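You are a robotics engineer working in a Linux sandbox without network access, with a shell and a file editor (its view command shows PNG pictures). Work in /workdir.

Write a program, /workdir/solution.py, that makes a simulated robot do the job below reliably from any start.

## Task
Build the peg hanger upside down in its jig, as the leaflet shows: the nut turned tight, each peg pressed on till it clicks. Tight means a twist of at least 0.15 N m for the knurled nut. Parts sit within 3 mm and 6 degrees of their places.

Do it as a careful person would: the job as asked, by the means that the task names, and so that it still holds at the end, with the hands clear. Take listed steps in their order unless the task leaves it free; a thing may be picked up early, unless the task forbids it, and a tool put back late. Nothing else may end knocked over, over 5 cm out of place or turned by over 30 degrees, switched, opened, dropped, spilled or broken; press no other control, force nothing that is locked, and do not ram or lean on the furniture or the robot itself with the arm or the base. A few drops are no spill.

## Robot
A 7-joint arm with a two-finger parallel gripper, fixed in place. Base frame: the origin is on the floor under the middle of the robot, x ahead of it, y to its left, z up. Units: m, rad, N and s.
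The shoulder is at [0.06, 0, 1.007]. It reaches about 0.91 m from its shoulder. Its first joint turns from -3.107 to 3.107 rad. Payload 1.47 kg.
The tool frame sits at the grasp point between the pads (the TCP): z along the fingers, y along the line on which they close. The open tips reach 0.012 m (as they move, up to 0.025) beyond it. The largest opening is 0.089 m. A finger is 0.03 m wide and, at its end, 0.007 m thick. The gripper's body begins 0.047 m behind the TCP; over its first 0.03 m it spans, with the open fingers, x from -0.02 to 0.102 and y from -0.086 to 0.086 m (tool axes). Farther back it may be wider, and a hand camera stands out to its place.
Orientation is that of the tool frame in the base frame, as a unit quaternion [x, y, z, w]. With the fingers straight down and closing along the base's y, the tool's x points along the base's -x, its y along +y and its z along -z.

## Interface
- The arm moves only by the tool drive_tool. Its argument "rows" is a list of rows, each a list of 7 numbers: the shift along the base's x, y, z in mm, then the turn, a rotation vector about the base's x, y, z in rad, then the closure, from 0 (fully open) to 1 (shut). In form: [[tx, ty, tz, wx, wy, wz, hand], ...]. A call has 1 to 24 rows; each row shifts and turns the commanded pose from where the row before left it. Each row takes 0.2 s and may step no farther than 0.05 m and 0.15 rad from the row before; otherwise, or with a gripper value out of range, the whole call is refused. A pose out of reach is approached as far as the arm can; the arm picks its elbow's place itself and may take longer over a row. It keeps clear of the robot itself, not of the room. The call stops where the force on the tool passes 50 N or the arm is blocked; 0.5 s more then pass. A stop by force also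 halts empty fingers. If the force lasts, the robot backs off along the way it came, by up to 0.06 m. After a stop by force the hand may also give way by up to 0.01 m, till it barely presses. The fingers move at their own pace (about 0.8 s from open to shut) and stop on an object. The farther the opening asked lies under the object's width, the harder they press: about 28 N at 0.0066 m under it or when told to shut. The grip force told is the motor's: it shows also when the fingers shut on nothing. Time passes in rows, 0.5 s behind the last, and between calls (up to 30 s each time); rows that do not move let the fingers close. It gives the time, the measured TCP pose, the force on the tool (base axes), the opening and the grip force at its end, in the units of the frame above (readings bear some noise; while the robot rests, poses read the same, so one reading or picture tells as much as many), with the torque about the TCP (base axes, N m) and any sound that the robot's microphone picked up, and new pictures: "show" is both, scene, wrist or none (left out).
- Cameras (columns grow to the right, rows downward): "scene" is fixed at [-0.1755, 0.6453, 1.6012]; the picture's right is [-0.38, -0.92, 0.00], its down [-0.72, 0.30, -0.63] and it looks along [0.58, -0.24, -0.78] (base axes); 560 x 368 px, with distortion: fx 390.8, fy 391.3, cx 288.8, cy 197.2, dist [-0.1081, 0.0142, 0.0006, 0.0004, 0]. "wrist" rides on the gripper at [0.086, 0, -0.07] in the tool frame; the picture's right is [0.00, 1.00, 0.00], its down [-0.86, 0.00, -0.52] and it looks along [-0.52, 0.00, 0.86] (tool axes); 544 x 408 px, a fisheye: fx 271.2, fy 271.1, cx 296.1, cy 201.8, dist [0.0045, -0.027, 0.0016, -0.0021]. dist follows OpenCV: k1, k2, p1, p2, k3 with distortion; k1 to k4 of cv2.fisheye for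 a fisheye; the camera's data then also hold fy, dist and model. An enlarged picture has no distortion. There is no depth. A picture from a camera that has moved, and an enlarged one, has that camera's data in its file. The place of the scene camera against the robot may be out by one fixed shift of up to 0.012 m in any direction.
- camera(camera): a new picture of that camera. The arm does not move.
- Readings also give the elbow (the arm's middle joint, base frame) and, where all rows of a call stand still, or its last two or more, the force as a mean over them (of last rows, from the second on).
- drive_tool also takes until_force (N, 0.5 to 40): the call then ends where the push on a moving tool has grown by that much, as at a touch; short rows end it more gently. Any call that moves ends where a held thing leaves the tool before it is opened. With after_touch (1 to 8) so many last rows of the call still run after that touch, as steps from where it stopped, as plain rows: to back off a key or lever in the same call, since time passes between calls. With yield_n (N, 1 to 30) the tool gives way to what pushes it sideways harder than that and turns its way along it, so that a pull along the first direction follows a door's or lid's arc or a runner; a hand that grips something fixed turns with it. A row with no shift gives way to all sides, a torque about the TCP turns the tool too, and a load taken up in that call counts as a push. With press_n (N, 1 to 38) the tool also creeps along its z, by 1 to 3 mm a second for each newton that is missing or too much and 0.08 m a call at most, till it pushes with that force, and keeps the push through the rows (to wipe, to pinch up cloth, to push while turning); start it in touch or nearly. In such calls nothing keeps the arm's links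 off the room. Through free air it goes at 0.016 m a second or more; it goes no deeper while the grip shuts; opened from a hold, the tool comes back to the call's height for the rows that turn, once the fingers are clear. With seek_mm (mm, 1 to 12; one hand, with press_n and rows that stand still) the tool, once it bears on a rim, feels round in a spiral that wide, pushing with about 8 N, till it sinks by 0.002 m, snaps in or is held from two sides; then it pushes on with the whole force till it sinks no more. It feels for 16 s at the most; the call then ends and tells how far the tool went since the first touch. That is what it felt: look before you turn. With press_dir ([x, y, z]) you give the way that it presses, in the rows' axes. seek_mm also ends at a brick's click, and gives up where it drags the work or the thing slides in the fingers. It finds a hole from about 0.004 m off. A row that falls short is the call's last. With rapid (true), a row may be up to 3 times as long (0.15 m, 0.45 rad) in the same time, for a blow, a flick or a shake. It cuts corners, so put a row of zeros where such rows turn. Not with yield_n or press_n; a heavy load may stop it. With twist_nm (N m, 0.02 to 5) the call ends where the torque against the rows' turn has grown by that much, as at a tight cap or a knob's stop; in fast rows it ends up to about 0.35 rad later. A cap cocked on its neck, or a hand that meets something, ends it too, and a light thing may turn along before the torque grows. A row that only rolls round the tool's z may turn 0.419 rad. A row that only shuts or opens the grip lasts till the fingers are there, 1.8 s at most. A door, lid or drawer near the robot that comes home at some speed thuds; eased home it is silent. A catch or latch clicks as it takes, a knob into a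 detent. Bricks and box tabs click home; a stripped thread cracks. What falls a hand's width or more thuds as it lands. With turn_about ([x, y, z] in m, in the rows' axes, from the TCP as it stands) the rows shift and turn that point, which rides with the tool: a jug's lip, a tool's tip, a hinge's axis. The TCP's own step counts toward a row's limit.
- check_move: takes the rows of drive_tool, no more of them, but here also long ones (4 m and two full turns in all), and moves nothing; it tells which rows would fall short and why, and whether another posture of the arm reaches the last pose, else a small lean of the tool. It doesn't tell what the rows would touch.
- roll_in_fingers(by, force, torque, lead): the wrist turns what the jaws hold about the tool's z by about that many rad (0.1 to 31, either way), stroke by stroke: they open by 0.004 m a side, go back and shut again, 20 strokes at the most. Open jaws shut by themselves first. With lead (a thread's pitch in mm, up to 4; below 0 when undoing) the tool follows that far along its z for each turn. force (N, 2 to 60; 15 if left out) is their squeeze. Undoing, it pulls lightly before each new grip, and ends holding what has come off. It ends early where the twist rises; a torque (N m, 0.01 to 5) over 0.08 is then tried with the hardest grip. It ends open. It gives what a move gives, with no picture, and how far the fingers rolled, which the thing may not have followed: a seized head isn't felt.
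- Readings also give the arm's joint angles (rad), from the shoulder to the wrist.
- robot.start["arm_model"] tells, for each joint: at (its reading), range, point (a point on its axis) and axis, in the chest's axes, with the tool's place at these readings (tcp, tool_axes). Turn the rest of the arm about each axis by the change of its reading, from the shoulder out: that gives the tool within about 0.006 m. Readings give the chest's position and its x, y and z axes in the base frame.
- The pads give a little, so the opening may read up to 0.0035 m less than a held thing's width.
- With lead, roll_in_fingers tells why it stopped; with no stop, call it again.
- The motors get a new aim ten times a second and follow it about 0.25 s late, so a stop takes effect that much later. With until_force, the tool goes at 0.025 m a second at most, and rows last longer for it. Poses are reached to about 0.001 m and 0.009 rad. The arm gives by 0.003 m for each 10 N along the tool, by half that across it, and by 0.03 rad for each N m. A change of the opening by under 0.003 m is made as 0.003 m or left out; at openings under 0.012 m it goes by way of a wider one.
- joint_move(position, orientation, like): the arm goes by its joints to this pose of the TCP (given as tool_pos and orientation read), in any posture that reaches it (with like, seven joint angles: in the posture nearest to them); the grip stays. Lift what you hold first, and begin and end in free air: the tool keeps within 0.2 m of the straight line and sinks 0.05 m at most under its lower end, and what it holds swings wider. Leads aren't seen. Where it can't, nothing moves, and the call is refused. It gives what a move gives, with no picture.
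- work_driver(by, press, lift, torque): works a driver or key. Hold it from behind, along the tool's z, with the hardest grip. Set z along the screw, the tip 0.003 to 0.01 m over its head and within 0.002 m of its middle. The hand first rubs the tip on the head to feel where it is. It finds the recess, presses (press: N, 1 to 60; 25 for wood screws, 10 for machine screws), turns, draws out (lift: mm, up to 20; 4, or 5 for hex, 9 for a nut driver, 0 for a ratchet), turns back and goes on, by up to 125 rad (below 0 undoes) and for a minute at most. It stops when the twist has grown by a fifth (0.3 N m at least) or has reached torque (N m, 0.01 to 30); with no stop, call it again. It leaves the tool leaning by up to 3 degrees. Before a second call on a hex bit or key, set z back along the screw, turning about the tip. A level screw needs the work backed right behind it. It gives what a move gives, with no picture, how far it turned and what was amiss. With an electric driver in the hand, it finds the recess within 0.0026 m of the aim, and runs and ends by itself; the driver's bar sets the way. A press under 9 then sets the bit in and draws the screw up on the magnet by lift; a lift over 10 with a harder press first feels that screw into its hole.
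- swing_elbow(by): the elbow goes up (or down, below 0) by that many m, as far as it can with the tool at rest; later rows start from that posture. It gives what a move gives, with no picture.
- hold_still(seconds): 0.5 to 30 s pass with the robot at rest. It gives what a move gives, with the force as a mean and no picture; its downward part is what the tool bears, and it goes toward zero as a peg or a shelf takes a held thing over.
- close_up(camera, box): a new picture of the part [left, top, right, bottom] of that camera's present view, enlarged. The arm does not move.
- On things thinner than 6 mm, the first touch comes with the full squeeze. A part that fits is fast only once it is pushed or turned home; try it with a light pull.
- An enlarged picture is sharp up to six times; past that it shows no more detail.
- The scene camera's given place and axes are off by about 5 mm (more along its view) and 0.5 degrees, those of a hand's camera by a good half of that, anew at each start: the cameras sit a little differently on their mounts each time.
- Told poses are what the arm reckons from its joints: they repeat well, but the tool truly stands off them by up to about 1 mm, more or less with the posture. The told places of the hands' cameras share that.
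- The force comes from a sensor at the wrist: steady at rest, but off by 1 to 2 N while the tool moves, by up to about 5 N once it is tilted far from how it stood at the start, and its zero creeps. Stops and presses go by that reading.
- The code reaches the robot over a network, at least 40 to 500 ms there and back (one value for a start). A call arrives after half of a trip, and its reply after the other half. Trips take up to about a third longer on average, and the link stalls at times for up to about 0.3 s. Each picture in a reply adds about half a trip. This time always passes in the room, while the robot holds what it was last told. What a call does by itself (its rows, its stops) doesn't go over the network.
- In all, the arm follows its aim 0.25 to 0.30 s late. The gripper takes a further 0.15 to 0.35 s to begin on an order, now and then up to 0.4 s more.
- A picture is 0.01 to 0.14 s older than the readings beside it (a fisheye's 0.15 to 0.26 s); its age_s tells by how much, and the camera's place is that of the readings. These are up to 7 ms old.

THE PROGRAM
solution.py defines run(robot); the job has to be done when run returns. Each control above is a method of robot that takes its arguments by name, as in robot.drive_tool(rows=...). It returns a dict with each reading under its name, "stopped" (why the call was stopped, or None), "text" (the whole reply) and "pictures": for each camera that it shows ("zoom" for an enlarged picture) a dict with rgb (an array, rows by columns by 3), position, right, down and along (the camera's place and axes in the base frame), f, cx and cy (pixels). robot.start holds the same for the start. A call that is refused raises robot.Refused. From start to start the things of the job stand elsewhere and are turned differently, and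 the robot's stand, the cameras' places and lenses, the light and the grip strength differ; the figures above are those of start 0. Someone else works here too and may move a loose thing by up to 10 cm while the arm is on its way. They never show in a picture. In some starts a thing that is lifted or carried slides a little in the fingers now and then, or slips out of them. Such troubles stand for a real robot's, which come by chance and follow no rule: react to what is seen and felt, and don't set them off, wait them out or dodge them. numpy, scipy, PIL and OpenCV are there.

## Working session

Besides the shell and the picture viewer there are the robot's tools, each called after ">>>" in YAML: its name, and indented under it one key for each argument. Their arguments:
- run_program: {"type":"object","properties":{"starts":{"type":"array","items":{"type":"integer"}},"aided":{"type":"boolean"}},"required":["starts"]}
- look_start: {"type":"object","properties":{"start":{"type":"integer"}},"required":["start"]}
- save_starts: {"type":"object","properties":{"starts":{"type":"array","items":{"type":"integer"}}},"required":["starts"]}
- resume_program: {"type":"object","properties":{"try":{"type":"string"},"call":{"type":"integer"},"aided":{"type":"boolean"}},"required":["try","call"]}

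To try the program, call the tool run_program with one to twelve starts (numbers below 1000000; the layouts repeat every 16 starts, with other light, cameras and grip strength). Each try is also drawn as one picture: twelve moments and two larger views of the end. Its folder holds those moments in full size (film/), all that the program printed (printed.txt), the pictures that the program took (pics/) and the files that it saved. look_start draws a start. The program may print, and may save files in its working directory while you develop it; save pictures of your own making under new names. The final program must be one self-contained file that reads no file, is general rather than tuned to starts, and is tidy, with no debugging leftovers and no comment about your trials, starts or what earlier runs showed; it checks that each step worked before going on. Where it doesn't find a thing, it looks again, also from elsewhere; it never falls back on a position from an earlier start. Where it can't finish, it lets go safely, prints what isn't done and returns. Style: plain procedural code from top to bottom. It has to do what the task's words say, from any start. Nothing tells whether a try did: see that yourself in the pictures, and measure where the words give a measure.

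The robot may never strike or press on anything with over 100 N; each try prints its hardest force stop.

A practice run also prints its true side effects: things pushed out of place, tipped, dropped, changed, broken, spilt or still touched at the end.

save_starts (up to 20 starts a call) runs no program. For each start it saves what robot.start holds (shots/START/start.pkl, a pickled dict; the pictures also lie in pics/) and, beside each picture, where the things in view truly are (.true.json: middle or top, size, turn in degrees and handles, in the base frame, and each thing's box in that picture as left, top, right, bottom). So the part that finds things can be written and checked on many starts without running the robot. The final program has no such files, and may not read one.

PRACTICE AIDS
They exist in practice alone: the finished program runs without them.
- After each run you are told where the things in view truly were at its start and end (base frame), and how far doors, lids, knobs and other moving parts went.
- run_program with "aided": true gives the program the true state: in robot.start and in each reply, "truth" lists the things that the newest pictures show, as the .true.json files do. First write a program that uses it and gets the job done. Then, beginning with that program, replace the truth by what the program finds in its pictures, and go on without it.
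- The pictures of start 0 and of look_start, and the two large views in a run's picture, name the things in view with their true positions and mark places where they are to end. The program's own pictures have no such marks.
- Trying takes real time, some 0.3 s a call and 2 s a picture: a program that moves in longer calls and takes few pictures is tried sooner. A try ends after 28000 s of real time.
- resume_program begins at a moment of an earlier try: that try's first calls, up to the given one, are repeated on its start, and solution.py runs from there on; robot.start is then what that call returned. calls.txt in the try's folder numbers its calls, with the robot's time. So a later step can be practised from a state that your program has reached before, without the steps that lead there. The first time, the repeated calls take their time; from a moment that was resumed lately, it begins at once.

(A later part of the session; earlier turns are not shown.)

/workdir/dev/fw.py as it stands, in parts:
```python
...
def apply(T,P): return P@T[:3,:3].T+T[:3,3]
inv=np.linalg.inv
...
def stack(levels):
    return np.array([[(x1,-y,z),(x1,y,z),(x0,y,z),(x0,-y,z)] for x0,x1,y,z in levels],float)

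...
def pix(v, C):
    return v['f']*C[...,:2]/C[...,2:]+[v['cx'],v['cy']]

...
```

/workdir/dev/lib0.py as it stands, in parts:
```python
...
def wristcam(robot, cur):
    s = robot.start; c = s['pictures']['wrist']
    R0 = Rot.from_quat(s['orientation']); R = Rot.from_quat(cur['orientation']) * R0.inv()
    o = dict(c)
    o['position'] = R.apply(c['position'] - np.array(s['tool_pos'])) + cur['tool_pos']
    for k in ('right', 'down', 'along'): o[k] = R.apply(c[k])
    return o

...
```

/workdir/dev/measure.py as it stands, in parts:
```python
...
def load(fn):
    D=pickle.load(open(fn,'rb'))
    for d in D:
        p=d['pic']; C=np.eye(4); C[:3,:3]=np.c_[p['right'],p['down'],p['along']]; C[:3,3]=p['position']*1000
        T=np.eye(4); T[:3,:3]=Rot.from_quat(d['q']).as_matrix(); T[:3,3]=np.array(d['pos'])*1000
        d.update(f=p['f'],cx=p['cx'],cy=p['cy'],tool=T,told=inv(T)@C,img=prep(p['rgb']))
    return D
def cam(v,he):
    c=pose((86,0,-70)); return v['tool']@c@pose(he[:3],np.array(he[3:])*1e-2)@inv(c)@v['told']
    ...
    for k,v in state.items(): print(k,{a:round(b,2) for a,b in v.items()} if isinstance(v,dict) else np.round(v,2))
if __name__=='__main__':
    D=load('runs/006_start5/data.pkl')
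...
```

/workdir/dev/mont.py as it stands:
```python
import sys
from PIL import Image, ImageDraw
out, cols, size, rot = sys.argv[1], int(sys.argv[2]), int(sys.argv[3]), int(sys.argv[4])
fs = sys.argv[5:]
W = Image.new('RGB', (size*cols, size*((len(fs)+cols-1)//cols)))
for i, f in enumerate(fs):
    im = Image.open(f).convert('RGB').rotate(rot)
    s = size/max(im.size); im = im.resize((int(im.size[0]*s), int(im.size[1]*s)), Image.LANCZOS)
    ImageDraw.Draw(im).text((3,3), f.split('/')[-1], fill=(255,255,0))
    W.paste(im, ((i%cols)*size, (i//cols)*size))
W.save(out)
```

```bash
cd /workdir; ls runs; cat runs/007_start5/printed.txt | head -60
```

```text
002_start1
003_start5
004_start5
005_start5
006_start5
007_start5
007_start6
[0.4 0.  0. ] [-0.4  0.1  0. ] [0.707, 0.707, 0.001, 0.003] [0.278, -0.002, -0.606, 2.094, -0.002, 1.045, -1.899]
[0.8 0.  0. ] [0.6 0.6 0.1] [0.707, 0.707, 0.001, 0.003] [0.279, 0.002, -0.606, 2.089, 0.002, 1.045, -1.899]
[1.2 0.  0. ] [0.2 0.5 0.1] [0.707, 0.707, 0.001, 0.003] [0.279, 0.002, -0.606, 2.089, 0.002, 1.045, -1.899]
[1.6 0.  0. ] [-0.2  0.5  0.1] [0.707, 0.707, 0.001, 0.003] [0.279, 0.002, -0.606, 2.089, 0.002, 1.045, -1.899]
[2. 0. 0.] [0.  0.  0.2] [0.707, 0.707, 0.001, 0.003] [0.278, 0.005, -0.606, 2.086, 0.005, 1.045, -1.901]
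[2.4 0.  0. ] [-0.5  0.1  0. ] [0.707, 0.707, 0.001, 0.003] [0.278, 0.005, -0.606, 2.086, 0.003, 1.045, -1.901]
[2. 0. 0.] [-0.1  0.1  0.1] [0.707, 0.707, 0.001, 0.003] [0.278, 0.005, -0.606, 2.086, 0.003, 1.045, -1.901]
[1.6 0.  0. ] [0.3 0.1 0.1] [0.707, 0.707, 0.001, 0.003] [0.278, 0.005, -0.606, 2.086, 0.003, 1.045, -1.901]
[1.2 0.  0. ] [-0.   0.6 -0.1] [0.706, 0.708, 0.001, 0.003] [0.279, 0.002, -0.606, 2.089, 0.002, 1.045, -1.899]
[0.8 0.  0. ] [0.5 0.5 0.1] [0.707, 0.707, 0.001, 0.003] [0.279, 0.002, -0.606, 2.089, 0.002, 1.045, -1.899]
[0.4 0.  0. ] [0.8 0.5 0. ] [0.707, 0.707, 0.001, 0.003] [0.279, 0.002, -0.606, 2.089, 0.002, 1.045, -1.899]
[0. 0. 0.] [-0.2  0.2  0.1] [0.707, 0.707, 0.001, 0.003] [0.278, -0.003, -0.606, 2.094, -0.002, 1.045, -1.899]
[0.  0.4 0. ] [-0.1 -0.2  0.1] [0.707, 0.707, 0.001, 0.003] [0.278, -0.002, -0.606, 2.094, -0.002, 1.045, -1.899]
[0.  0.8 0. ] [ 0.5  0.1 -0.2] [0.706, 0.708, 0.001, 0.003] [0.279, -0.002, -0.604, 2.093, -0.002, 1.045, -1.897]
[0.  1.2 0. ] [ 0.4 -0.4 -0.2] [0.707, 0.707, 0.001, 0.003] [0.279, -0.002, -0.604, 2.093, 0.0, 1.045, -1.897]
[0.  1.6 0. ] [-0.   0.9  0.1] [0.707, 0.707, 0.001, 0.003] [0.281, -0.005, -0.602, 2.096, -0.003, 1.044, -1.892]
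[0. 2. 0.] [-0.1  0.4  0. ] [0.707, 0.707, 0.001, 0.003] [0.279, -0.005, -0.602, 2.096, -0.003, 1.044, -1.892]
[0.  2.4 0. ] [-0.1  0.   0. ] [0.707, 0.707, 0.001, 0.003] [0.279, -0.005, -0.602, 2.096, -0.003, 1.044, -1.892]
[0. 2. 0.] [-0.1  0.4  0. ] [0.707, 0.707, 0.001, 0.003] [0.279, -0.005, -0.602, 2.096, -0.003, 1.044, -1.892]
[0.  1.6 0. ] [-0.1  0.8  0. ] [0.707, 0.707, 0.001, 0.003] [0.279, -0.005, -0.602, 2.096, -0.003, 1.044, -1.892]
[0.  1.2 0. ] [ 0.2 -0.5 -0.1] [0.707, 0.707, 0.001, 0.003] [0.278, -0.002, -0.604, 2.093, 0.0, 1.045, -1.897]
[0.  0.8 0. ] [ 0.2  0.1 -0.1] [0.707, 0.707, 0.001, 0.003] [0.279, -0.002, -0.604, 2.094, -0.002, 1.045, -1.897]
[0.  0.4 0. ] [ 0.2  0.5 -0.1] [0.707, 0.707, 0.001, 0.003] [0.278, -0.002, -0.604, 2.094, -0.002, 1.045, -1.897]
[0. 0. 0.] [-0.3 -0.3  0. ] [0.707, 0.707, 0.001, 0.003] [0.278, -0.003, -0.606, 2.094, -0.002, 1.045, -1.899]
[0.  0.  0.4] [-0.3 -0.2 -0.4] [0.707, 0.707, 0.001, 0.003] [0.278, -0.003, -0.606, 2.094, -0.002, 1.045, -1.899]
[0.  0.  0.8] [-0.3 -0.   0.5] [0.707, 0.707, 0.001, 0.003] [0.278, -0.003, -0.604, 2.093, -0.002, 1.047, -1.897]
[0.  0.  1.2] [-0.3 -0.  -0.1] [0.707, 0.707, 0.001, 0.003] [0.278, -0.003, -0.604, 2.093, -0.002, 1.047, -1.897]
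[0.  0.  1.6] [-0.3 -0.1  0.5] [0.707, 0.707, 0.001, 0.003] [0.278, -0.005, -0.604, 2.091, -0.003, 1.051, -1.897]
[0. 0. 2.] [-0.3 -0.1 -0.1] [0.707, 0.707, 0.001, 0.003] [0.278, -0.005, -0.604, 2.091, -0.003, 1.051, -1.897]
[0.  0.  2.4] [-0.3 -0.1 -0.5] [0.707, 0.707, 0.001, 0.003] [0.278, -0.005, -0.604, 2.091, -0.003, 1.051, -1.897]
[0. 0. 2.] [-0.3 -0.1 -0.1] [0.707, 0.707, 0.001, 0.003] [0.278, -0.005, -0.604, 2.091, -0.003, 1.051, -1.897]
[0.  0.  1.6] [-0.3 -0.1  0.3] [0.707, 0.707, 0.001, 0.003] [0.278, -0.005, -0.604, 2.091, -0.003, 1.051, -1.897]
[0.  0.  1.2] [-0.3 -0.1  0.7] [0.707, 0.707, 0.001, 0.003] [0.278, -0.005, -0.604, 2.091, -0.003, 1.051, -1.897]
[0.  0.  0.8] [-0.4 -0.   0.1] [0.707, 0.707, 0.001, 0.003] [0.278, -0.003, -0.604, 2.093, -0.002, 1.047, -1.897]
[0.  0.  0.4] [-0.3 -0.   0.6] [0.707, 0.707, 0.001, 0.003] [0.278, -0.003, -0.604, 2.093, -0.002, 1.047, -1.897]
[0. 0. 0.] [-0.3  0.1 -0.4] [0.707, 0.707, 0.001, 0.003] [0.278, -0.002, -0.604, 2.094, -0.002, 1.044, -1.899]
[ 0.  0. -2.] [-0.2 -0.1 -0.2] [0.707, 0.707, 0.001, 0.003] [0.276, 0.0, -0.604, 2.098, 0.0, 1.038, -1.899]
[ 0.  0. -4.] [-0.1 -0.1 -0.4] [0.707, 0.707, 0.001, 0.003] [0.276, 0.003, -0.604, 2.101, 0.003, 1.033, -1.901]
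[ 0.  0. -6.] [ 0.1 -0.2  0.3] [0.707, 0.707, 0.001, 0.003] [0.276, 0.005, -0.604, 2.103, 0.003, 1.028, -1.902]
[ 0.  0. -8.] [-0.1 -0.1 -0. ] [0.707, 0.707, 0.001, 0.003] [0.274, 0.009, -0.604, 2.108, 0.005, 1.023, -1.904]
[  0.   0. -10.] [-0.3 -0.   0.5] [0.707, 0.707, 0.001, 0.003] [0.274, 0.009, -0.604, 2.11, 0.007, 1.018, -1.904]
[  0.   0. -12.] [-0.   0.1  0.4] [0.707, 0.707, 0.001, 0.003] [0.274, 0.012, -0.604, 2.115, 0.009, 1.012, -1.906]
[  0.   0. -14.] [ 0.1 -0.   0.1] [0.707, 0.707, 0.001, 0.003] [0.274, 0.016, -0.604, 2.119, 0.01, 1.005, -1.908]
[  0.   0. -16.] [-0.1  0.2  0.2] [0.707, 0.707, 0.001, 0.003] [0.272, 0.017, -0.604, 2.122, 0.012, 1.0, -1.909]
[  0.   0. -18.] [-0.3  0.2 -0. ] [0.707, 0.707, 0.001, 0.003] [0.272, 0.021, -0.604, 2.126, 0.014, 0.995, -1.911]
[  0.   0. -20.] [-0.   0.2 -0. ] [0.707, 0.707, 0.001, 0.002] [0.272, 0.024, -0.604, 2.129, 0.017, 0.99, -1.911]
0.3 0.062 0.2 49.8
0.5 0.0449 0.1 51.2
0.6 0.036 0.1 52.5
0.7 0.0267 0.0 53.8
0.8 0.0182 0.0 55.2
0.9 0.0079 0.2 56.5
1.0 0.0 22.3 57.8
time_s: 65.7
tool_pos: [0.4802, -0.1696, 0.7864]
orientation: [1.0, 0.001, -0.001, 0.001]
ft_force: [-0.3, 0.0, 0.5]
torque: [0.0, -0.01, 0.01]
grip_width: 0.0099
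grasp_force: 0.0
```

```bash
cd /workdir; ls -la --time-style=full-iso runs/007_start5 runs/007_start6 runs/006_start5 runs/005_start5 runs/004_start5 | head -60; sed -n 60,90p runs/007_start5/printed.txt; python3 dev/mont.py pics/a.png 2 800 0 $(ls runs/007_start5/pics/*wrist.png | tail -2)
```

```text
runs/004_start5:
total 1312
drwxr-xr-x 4 agent agent    4096 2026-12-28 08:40:44.167376661 +0000 .
drwxr-xr-x 9 agent agent    4096 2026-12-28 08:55:22.619413713 +0000 ..
-rw-r--r-- 1 agent agent     690 1970-01-01 00:00:00.000000000 +0000 calls.txt
drwxr-xr-x 2 agent agent    4096 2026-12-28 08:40:44.159376661 +0000 film
-rw-r--r-- 1 agent agent 1311992 1970-01-01 00:00:00.000000000 +0000 film.png
drwxr-xr-x 2 agent agent    4096 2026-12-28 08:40:31.282281926 +0000 pics
-rw-r--r-- 1 agent agent    2690 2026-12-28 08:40:31.291376118 +0000 printed.txt
-rw-r--r-- 1 agent agent    3716 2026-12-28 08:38:46.363844953 +0000 solution.py

runs/005_start5:
total 1048
drwxr-xr-x 4 agent agent    4096 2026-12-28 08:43:34.715383855 +0000 .
drwxr-xr-x 9 agent agent    4096 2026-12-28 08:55:22.619413713 +0000 ..
-rw-r--r-- 1 agent agent      55 1970-01-01 00:00:00.000000000 +0000 calls.txt
drwxr-xr-x 2 agent agent    4096 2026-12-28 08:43:34.707383854 +0000 film
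-rw-r--r-- 1 agent agent 1038835 1970-01-01 00:00:00.000000000 +0000 film.png
drwxr-xr-x 2 agent agent    4096 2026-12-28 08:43:23.325231551 +0000 pics
-rw-r--r-- 1 agent agent     864 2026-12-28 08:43:23.339383375 +0000 printed.txt
-rw-r--r-- 1 agent agent    4324 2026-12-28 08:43:11.393581327 +0000 solution.py

runs/006_start5:
total 35412
drwxr-xr-x 4 agent agent     4096 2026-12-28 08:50:27.535401267 +0000 .
drwxr-xr-x 9 agent agent     4096 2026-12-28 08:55:22.619413713 +0000 ..
-rw-r--r-- 1 agent agent     1959 1970-01-01 00:00:00.000000000 +0000 calls.txt
-rw-r--r-- 1 agent agent 34645392 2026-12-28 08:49:47.199399565 +0000 data.pkl
drwxr-xr-x 2 agent agent     4096 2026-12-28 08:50:27.527401266 +0000 film
-rw-r--r-- 1 agent agent  1573761 1970-01-01 00:00:00.000000000 +0000 film.png
drwxr-xr-x 2 agent agent     4096 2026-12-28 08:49:47.164332464 +0000 pics
-rw-r--r-- 1 agent agent     4649 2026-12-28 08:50:13.153566393 +0000 printed.txt
-rw-r--r-- 1 agent agent     4330 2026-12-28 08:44:14.633083489 +0000 solution.py

runs/007_start5:
total 1432
drwxr-xr-x 4 agent agent    4096 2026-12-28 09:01:14.047428536 +0000 .
drwxr-xr-x 9 agent agent    4096 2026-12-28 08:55:22.619413713 +0000 ..
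-rw-r--r-- 1 agent agent    1789 1970-01-01 00:00:00.000000000 +0000 calls.txt
drwxr-xr-x 2 agent agent    4096 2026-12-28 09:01:14.023428534 +0000 film
-rw-r--r-- 1 agent agent 1426243 1970-01-01 00:00:00.000000000 +0000 film.png
drwxr-xr-x 2 agent agent    4096 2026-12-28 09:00:23.329734214 +0000 pics
-rw-r--r-- 1 agent agent    8658 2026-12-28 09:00:35.812754253 +0000 printed.txt
-rw-r--r-- 1 agent agent    3962 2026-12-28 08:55:22.625234684 +0000 solution.py

runs/007_start6:
total 1488
drwxr-xr-x 4 agent agent    4096 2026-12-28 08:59:05.115423097 +0000 .
drwxr-xr-x 9 agent agent    4096 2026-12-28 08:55:22.619413713 +0000 ..
-rw-r--r-- 1 agent agent    1781 1970-01-01 00:00:00.000000000 +0000 calls.txt
drwxr-xr-x 2 agent agent    4096 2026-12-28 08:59:05.087423096 +0000 film
-rw-r--r-- 1 agent agent 1485917 1970-01-01 00:00:00.000000000 +0000 film.png
drwxr-xr-x 2 agent agent    4096 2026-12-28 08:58:45.606749728 +0000 pics
-rw-r--r-- 1 agent agent    8575 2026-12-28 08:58:50.803141214 +0000 printed.txt
-rw-r--r-- 1 agent agent    3962 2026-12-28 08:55:22.310284929 +0000 solution.py
grasp_force: 0.0
joint angles: [0.225, 0.311, -0.599, 2.299, 0.304, 0.607, -0.604]
elbow: [0.1941, -0.0001, 1.273]
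joints allow a turn about the tool's z of: [4.189, -2.618]
chest position: [0.0001, 0.0001, 1.0071]
chest axes: [[1.0, 0.0, 0.0], [0.0, 1.0, 0.0], [0.0, 0.0, 1.0]]
stopped in row 11: the force on the tool changed by as much as was asked; the commanded pose now lies on the row's line, as far along as the tool got
[0.4803, -0.1697, 0.7864] [0.0, 0.3, 0.0]
[0.4802, -0.1695, 0.7876] [0.0, 0.0, -0.4]
[0.4802, -0.1696, 0.7875] [0.2, 0.1, -0.1]
[0.4803, -0.1696, 0.7885] [-0.1, 0.2, -0.3]
time_s: 77.0
tool_pos: [0.4802, -0.1699, 0.7863]
orientation: [1.0, 0.0, 0.0, 0.001]
ft_force: [0.1, 0.0, 0.1]
torque: [0.01, 0.03, 0.01]
grip_width: 0.0267
grasp_force: 0.0
joint angles: [0.204, 0.307, -0.578, 2.299, 0.295, 0.602, -0.597]
elbow: [0.1942, -0.002, 1.2729]
joints allow a turn about the tool's z of: [4.189, -2.618]
chest position: [0.0001, 0.0001, 1.0071]
chest axes: [[1.0, 0.0, 0.0], [0.0, 1.0, 0.0], [0.0, 0.0, 1.0]]
stopped in row 11: the force on the tool changed by as much as was asked; the commanded pose now lies on the row's line, as far along as the tool got
[0.4802, -0.17, 0.7863] [-0.2, 0.2, 0.3]
[0.4804, -0.1699, 0.7873] [0.0, 0.0, 0.1]
[0.4804, -0.1699, 0.7873] [0.2, 0.1, -0.3]
[0.4802, -0.1699, 0.7882] [0.0, -0.1, -0.2]
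time_s: 88.5
tool_pos: [0.4807, -0.1705, 0.7859]
orientation: [1.0, 0.0, -0.003, -0.002]
```

View /workdir/pics/a.png

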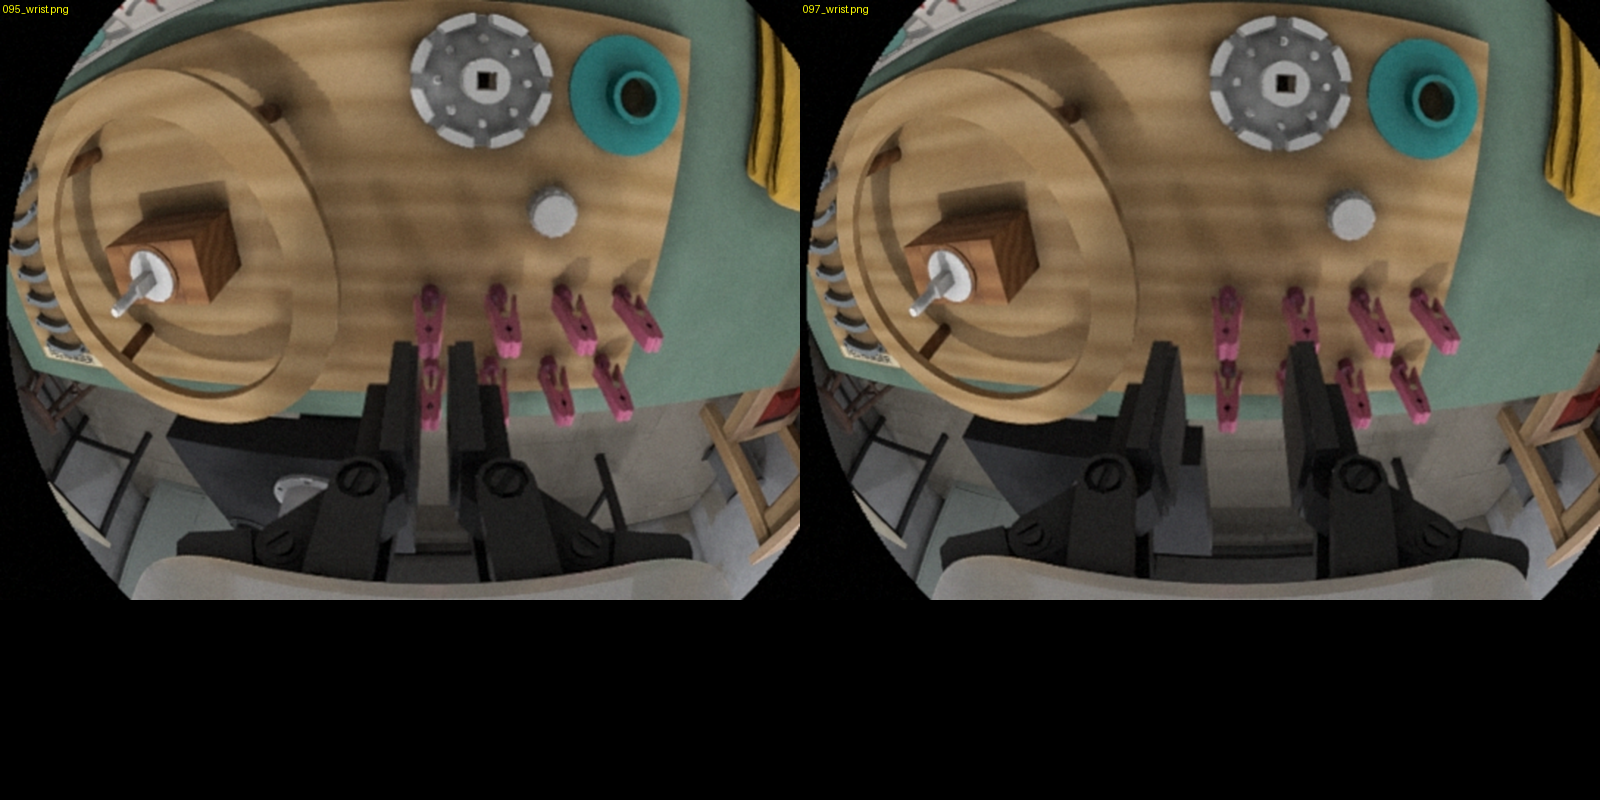

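```bash
cd /workdir; cat > dev/col.py <<'EOF'
import pickle,json,numpy as np,cv2,sys
def proj(c,P):
    P=np.atleast_2d(P)-c['position']*1000
    C=np.stack([P@c['right'],P@c['down'],P@c['along']],-1); k=c['dist']
    if c['model']=='fisheye':
        r=np.hypot(C[...,0],C[...,1]);t=np.arctan2(r,C[...,2]);s=t*(1+k[0]*t**2+k[1]*t**4+k[2]*t**6+k[3]*t**8)/r
    else:
        r2=(C[...,0]**2+C[...,1]**2)/C[...,2]**2; s=(1+k[0]*r2+k[1]*r2**2)/C[...,2]
    return np.stack([c['f']*C[...,0]*s+c['cx'],c['fy']*C[...,1]*s+c['cy']],-1)
def frame(i):
    t=[t for t in json.load(open(f'shots/{i}/pics/000_scene.true.json'))['things'] if t['name']=='slotted hub'][0]
    a=np.radians(t['yaw']);u=np.array([np.cos(a),np.sin(a),0]);v=np.array([-np.sin(a),np.cos(a),0])
    o=np.array(t['centre'])*1000-222*u-102*v;o[2]=761
    return o,u,v
if __name__=='__main__':
  for cam in('scene','wrist'):
    for i in range(16):
        c=pickle.load(open(f'shots/{i}/start.pkl','rb'))['pictures'][cam];o,u,v=frame(i)
        x=np.log(cv2.blur(c['rgb'].astype(np.float32),(2,2))+12);L=x.mean(2);A=x[...,0]-x[...,2];B=x[...,0]+x[...,2]-2*x[...,1]
        s=''
        for n,p in dict(wood=(170,0,0),green=(0,-190,-18),nut=(272,18,16),disc=(320,72,3),block=(35,0,55),peg=(190,-48,55)).items():
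            q=proj(c,o+p[0]*u+p[1]*v+[0,0,p[2]])[0].round().astype(int)
            if 0<=q[0]<L.shape[1] and 0<=q[1]<L.shape[0]: s+=f'{n} {L[q[1],q[0]]:.1f} {A[q[1],q[0]]:5.2f} {B[q[1],q[0]]:5.2f} | '
        print(cam,i,s)
  c=pickle.load(open('shots/7/start.pkl','rb'))['pictures']['scene'];o,u,v=frame(7)
  ims=[]
  for z in (0,-18):
    gx,gy=np.meshgrid(np.arange(-500,500),np.arange(400,-300,-1))
    uv=proj(c,o+gx[...,None]*u+gy[...,None]*v+[0,0,z]).astype(np.float32)
    im=cv2.remap(c['rgb'],uv[...,0],uv[...,1],cv2.INTER_CUBIC)
    for k in range(0,1000,50): cv2.line(im,(k,0),(k,700),(255,255,0),1);cv2.putText(im,str(k-500),(k,10),0,.35,(255,255,255));cv2.line(im,(0,k),(1000,k),(255,255,0),1);cv2.putText(im,str(400-k),(0,k),0,.35,(255,255,255))
    ims.append(im)
  cv2.imwrite('pics/a.png',np.hstack(ims)[...,::-1])
EOF
python3 dev/col.py
python3 - <<'EOF'
import sys; sys.path.insert(0,'/workdir/dev')
import os; os.chdir('/workdir')
from measure import *
D=load('runs/006_start5/data.pkl'); st=json.load(open('dev/state.json'))
for v in D[:4]:
    C=cam(v,np.array(st['he'])); o=np.array(st['stem_p'][:3]); d=C[:3,3]-o; d[2]=0; d/=np.linalg.norm(d)
    z=np.arange(23,41,.02); g=0
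    for t in(-1,0,1):
        P=o+d*3.8+np.cross(d,[0,0,1])*t+z[:,None]*[0,0,1]; uv=pix(v,apply(inv(C),P)).astype(np.float32)
        g=g+cv2.remap(v['pic']['rgb'].astype(np.float32).mean(2),uv[:,:1],uv[:,1:],cv2.INTER_LINEAR)[:,0]
    g-=np.polyval(np.polyfit(z,g,4),z); ps=np.arange(.7,3,.01); a=[abs((g*np.exp(2j*np.pi*z/p)).sum()) for p in ps]; print('pitch',ps[np.argmax(a)])
EOF
```

```text
scene 0 wood 5.0  0.53 -0.18 | green 4.7  0.01 -0.36 | nut 5.3  0.09 -0.06 | disc 4.6 -0.70 -0.92 | block 4.7  0.75 -0.08 | peg 4.6  0.48  0.66 | 
scene 1 wood 4.9  0.53 -0.15 | green 4.7 -0.06 -0.29 | nut 4.9  0.41 -0.12 | disc 4.7 -0.87 -0.91 | block 4.8  0.32  0.01 | peg 5.0  0.46 -0.09 | 
scene 2 wood 5.0  0.49 -0.18 | green 4.4 -0.06 -0.30 | nut 5.1  0.18 -0.08 | disc 4.6 -0.98 -1.05 | block 4.8  0.64 -0.07 | peg 4.9  0.38  0.40 | 
scene 3 wood 4.9  0.58 -0.16 | green 4.4  0.03 -0.31 | nut 5.3  0.14 -0.04 | disc 4.6 -0.90 -1.02 | block 5.0  0.30 -0.01 | peg 4.8  0.53  0.09 | 
scene 4 wood 4.7  0.50 -0.13 | green 5.0 -0.09 -0.32 | nut 4.7  0.33 -0.05 | disc 5.0  0.51 -0.17 | block 5.3  0.17 -0.00 | peg 4.5  0.40  0.60 | 
scene 5 wood 4.8  0.53 -0.10 | green 4.5 -0.03 -0.22 | nut 4.9  0.54 -0.12 | disc 4.7 -0.89 -0.92 | block 5.2  0.24  0.00 | peg 4.7  0.62 -0.12 | 
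scene 6 wood 5.0  0.43 -0.17 | green 4.7 -0.09 -0.32 | nut 5.2  0.20 -0.09 | disc 4.6 -1.06 -1.08 | block 4.8  0.60 -0.08 | peg 4.9  0.41  0.05 | 
scene 7 wood 4.7  0.33  0.33 | green 4.6 -0.18 -0.31 | nut 5.2 -0.09 -0.01 | disc 4.6 -0.83 -0.80 | block 4.6  0.56 -0.07 | peg 4.6  0.29  0.71 | 
scene 8 wood 5.0  0.45 -0.16 | green 4.8 -0.08 -0.33 | nut 4.9  0.34 -0.10 | disc 4.0 -1.40 -1.48 | block 4.8  0.13 -0.04 | peg 4.5  0.50 -0.09 | 
scene 9 wood 4.8  0.56 -0.17 | green 4.6 -0.02 -0.34 | nut 5.1  0.09 -0.04 | disc 4.9  0.28 -0.24 | block 4.4  0.82 -0.10 | peg 4.8  0.37  0.42 | 
scene 10 wood 4.7  0.64  0.25 | green 4.5  0.08 -0.34 | nut 5.4  0.12 -0.08 | disc 4.7 -0.83 -1.06 | block 4.5  0.81 -0.09 | peg 4.8  0.51  0.77 | 
scene 11 wood 5.1  0.57 -0.19 | green 4.7  0.02 -0.35 | nut 5.5  0.13 -0.07 | disc 4.6 -0.92 -1.09 | block 5.0  0.68 -0.08 | peg 5.2  0.52 -0.16 | 
scene 12 wood 4.7  0.74 -0.17 | green 5.0 -0.00 -0.28 | nut 5.1  0.42 -0.08 | disc 4.8 -0.90 -0.97 | block 5.1  0.34  0.02 | peg 5.0  0.60 -0.11 | 
scene 13 wood 4.8  0.67 -0.11 | green 4.8  0.04 -0.28 | nut 5.3  0.12  0.02 | disc 4.7 -0.79 -0.90 | block 4.7  0.76  0.01 | peg 4.7  0.50  0.94 | 
scene 14 wood 4.7  0.70 -0.17 | green 4.7  0.06 -0.31 | nut 5.3  0.14 -0.03 | disc 4.5 -0.72 -0.90 | block 4.2  0.95 -0.09 | peg 4.6  0.64  0.04 | 
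scene 15 wood 4.8  0.61 -0.14 | green 4.7 -0.03 -0.32 | nut 4.8  0.56 -0.14 | disc 4.8 -0.76 -0.86 | block 5.3  0.05 -0.02 | peg 4.8  0.58 -0.14 | 
wrist 0 wood 4.8  0.50 -0.20 | green 4.8 -0.15 -0.34 | nut 3.7 -0.14 -0.09 | disc 3.8 -0.07 -0.11 | block 4.8  0.63 -0.10 | peg 4.7  0.32  0.73 | 
wrist 1 wood 5.1  0.47 -0.17 | green 4.9 -0.11 -0.29 | nut 4.1 -0.02 -0.01 | disc 4.9 -0.89 -0.88 | block 4.9  0.60 -0.07 | peg 4.8  0.34  0.81 | 
wrist 2 wood 5.0  0.56 -0.18 | green 4.6 -0.04 -0.32 | nut 5.5  0.02 -0.02 | disc 4.7 -0.99 -1.04 | block 4.8  0.72 -0.10 | peg 4.9  0.40  0.78 | 
wrist 3 wood 4.8  0.61 -0.20 | green 4.5 -0.02 -0.34 | nut 5.4  0.05 -0.04 | disc 4.7 -0.86 -0.97 | block 4.8  0.73 -0.10 | peg 4.6  0.46  0.91 | 
wrist 4 wood 4.5  0.67 -0.10 | green 4.9 -0.01 -0.29 | nut 5.3  0.05 -0.00 | disc 4.6 -0.94 -1.02 | block 4.7  0.78 -0.01 | peg 4.5  0.44  0.82 | 
wrist 5 wood 5.0  0.47 -0.11 | green 4.5 -0.04 -0.32 | nut 5.4  0.01 -0.00 | disc 4.7 -0.99 -1.02 | block 4.7  0.71 -0.01 | peg 4.6  0.44  0.84 | 
wrist 6 wood 5.0  0.40  0.24 | green 4.9 -0.12 -0.38 | nut 5.4 -0.03 -0.04 | disc 4.8 -0.98 -0.99 | block 4.9  0.63 -0.10 | peg 5.0  0.29  0.78 | 
wrist 7 wood 5.0  0.36 -0.16 | green 5.0 -0.19 -0.34 | nut 5.5 -0.08 -0.05 | disc 4.8 -1.07 -1.05 | block 4.9  0.58 -0.11 | peg 4.8  0.29  0.76 | 
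wrist 8 wood 4.8  0.59 -0.14 | green 4.9 -0.03 -0.27 | nut 5.1  0.03 -0.02 | disc 4.6 -0.95 -1.06 | block 4.7  0.71 -0.05 | peg 4.6  0.41  0.77 | 
wrist 9 wood 4.9  0.57 -0.17 | green 4.8 -0.06 -0.31 | nut 5.5  0.03 -0.02 | disc 4.7 -0.99 -1.03 | block 4.8  0.70 -0.07 | peg 3.9  0.19  0.06 | 
wrist 10 wood 5.1  0.57 -0.22 | green 4.7 -0.01 -0.36 | nut 5.6  0.02 -0.03 | disc 4.8 -0.94 -1.07 | block 4.7  0.72 -0.11 | peg 5.0  0.42  0.62 | 
wrist 11 wood 5.1  0.55 -0.18 | green 4.8 -0.02 -0.34 | nut 4.1  0.09 -0.07 | disc 4.9 -0.81 -0.91 | block 4.9  0.74 -0.08 | peg 4.0  0.08 -0.03 | 
wrist 12 wood 4.9  0.56 -0.16 | green 4.9 -0.09 -0.31 | nut 5.4 -0.00 -0.02 | disc 4.7 -0.99 -1.01 | block 4.8  0.68 -0.08 | peg 4.9  0.36  0.82 | 
wrist 13 wood 4.8  0.58 -0.16 | green 4.9 -0.06 -0.32 | nut 5.4  0.02 -0.02 | disc 4.7 -0.93 -0.95 | block 4.8  0.66 -0.03 | peg 5.0  0.38  0.60 | 
wrist 14 wood 4.6  0.71 -0.11 | green 4.7  0.05 -0.29 | nut 5.3  0.12  0.01 | disc 4.5 -0.74 -0.90 | block 4.5  0.79 -0.04 | peg 4.9  0.45  0.55 | 
wrist 15 wood 4.7  0.63 -0.15 | green 4.7 -0.01 -0.32 | nut 5.5  0.03 -0.03 | disc 4.7 -0.94 -1.01 | block 4.7  0.72 -0.06 | peg 4.8  0.41  0.78 | 
pitch 1.2500000000000004
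pitch 1.2500000000000004
pitch 1.2300000000000004
pitch 1.2500000000000004
```

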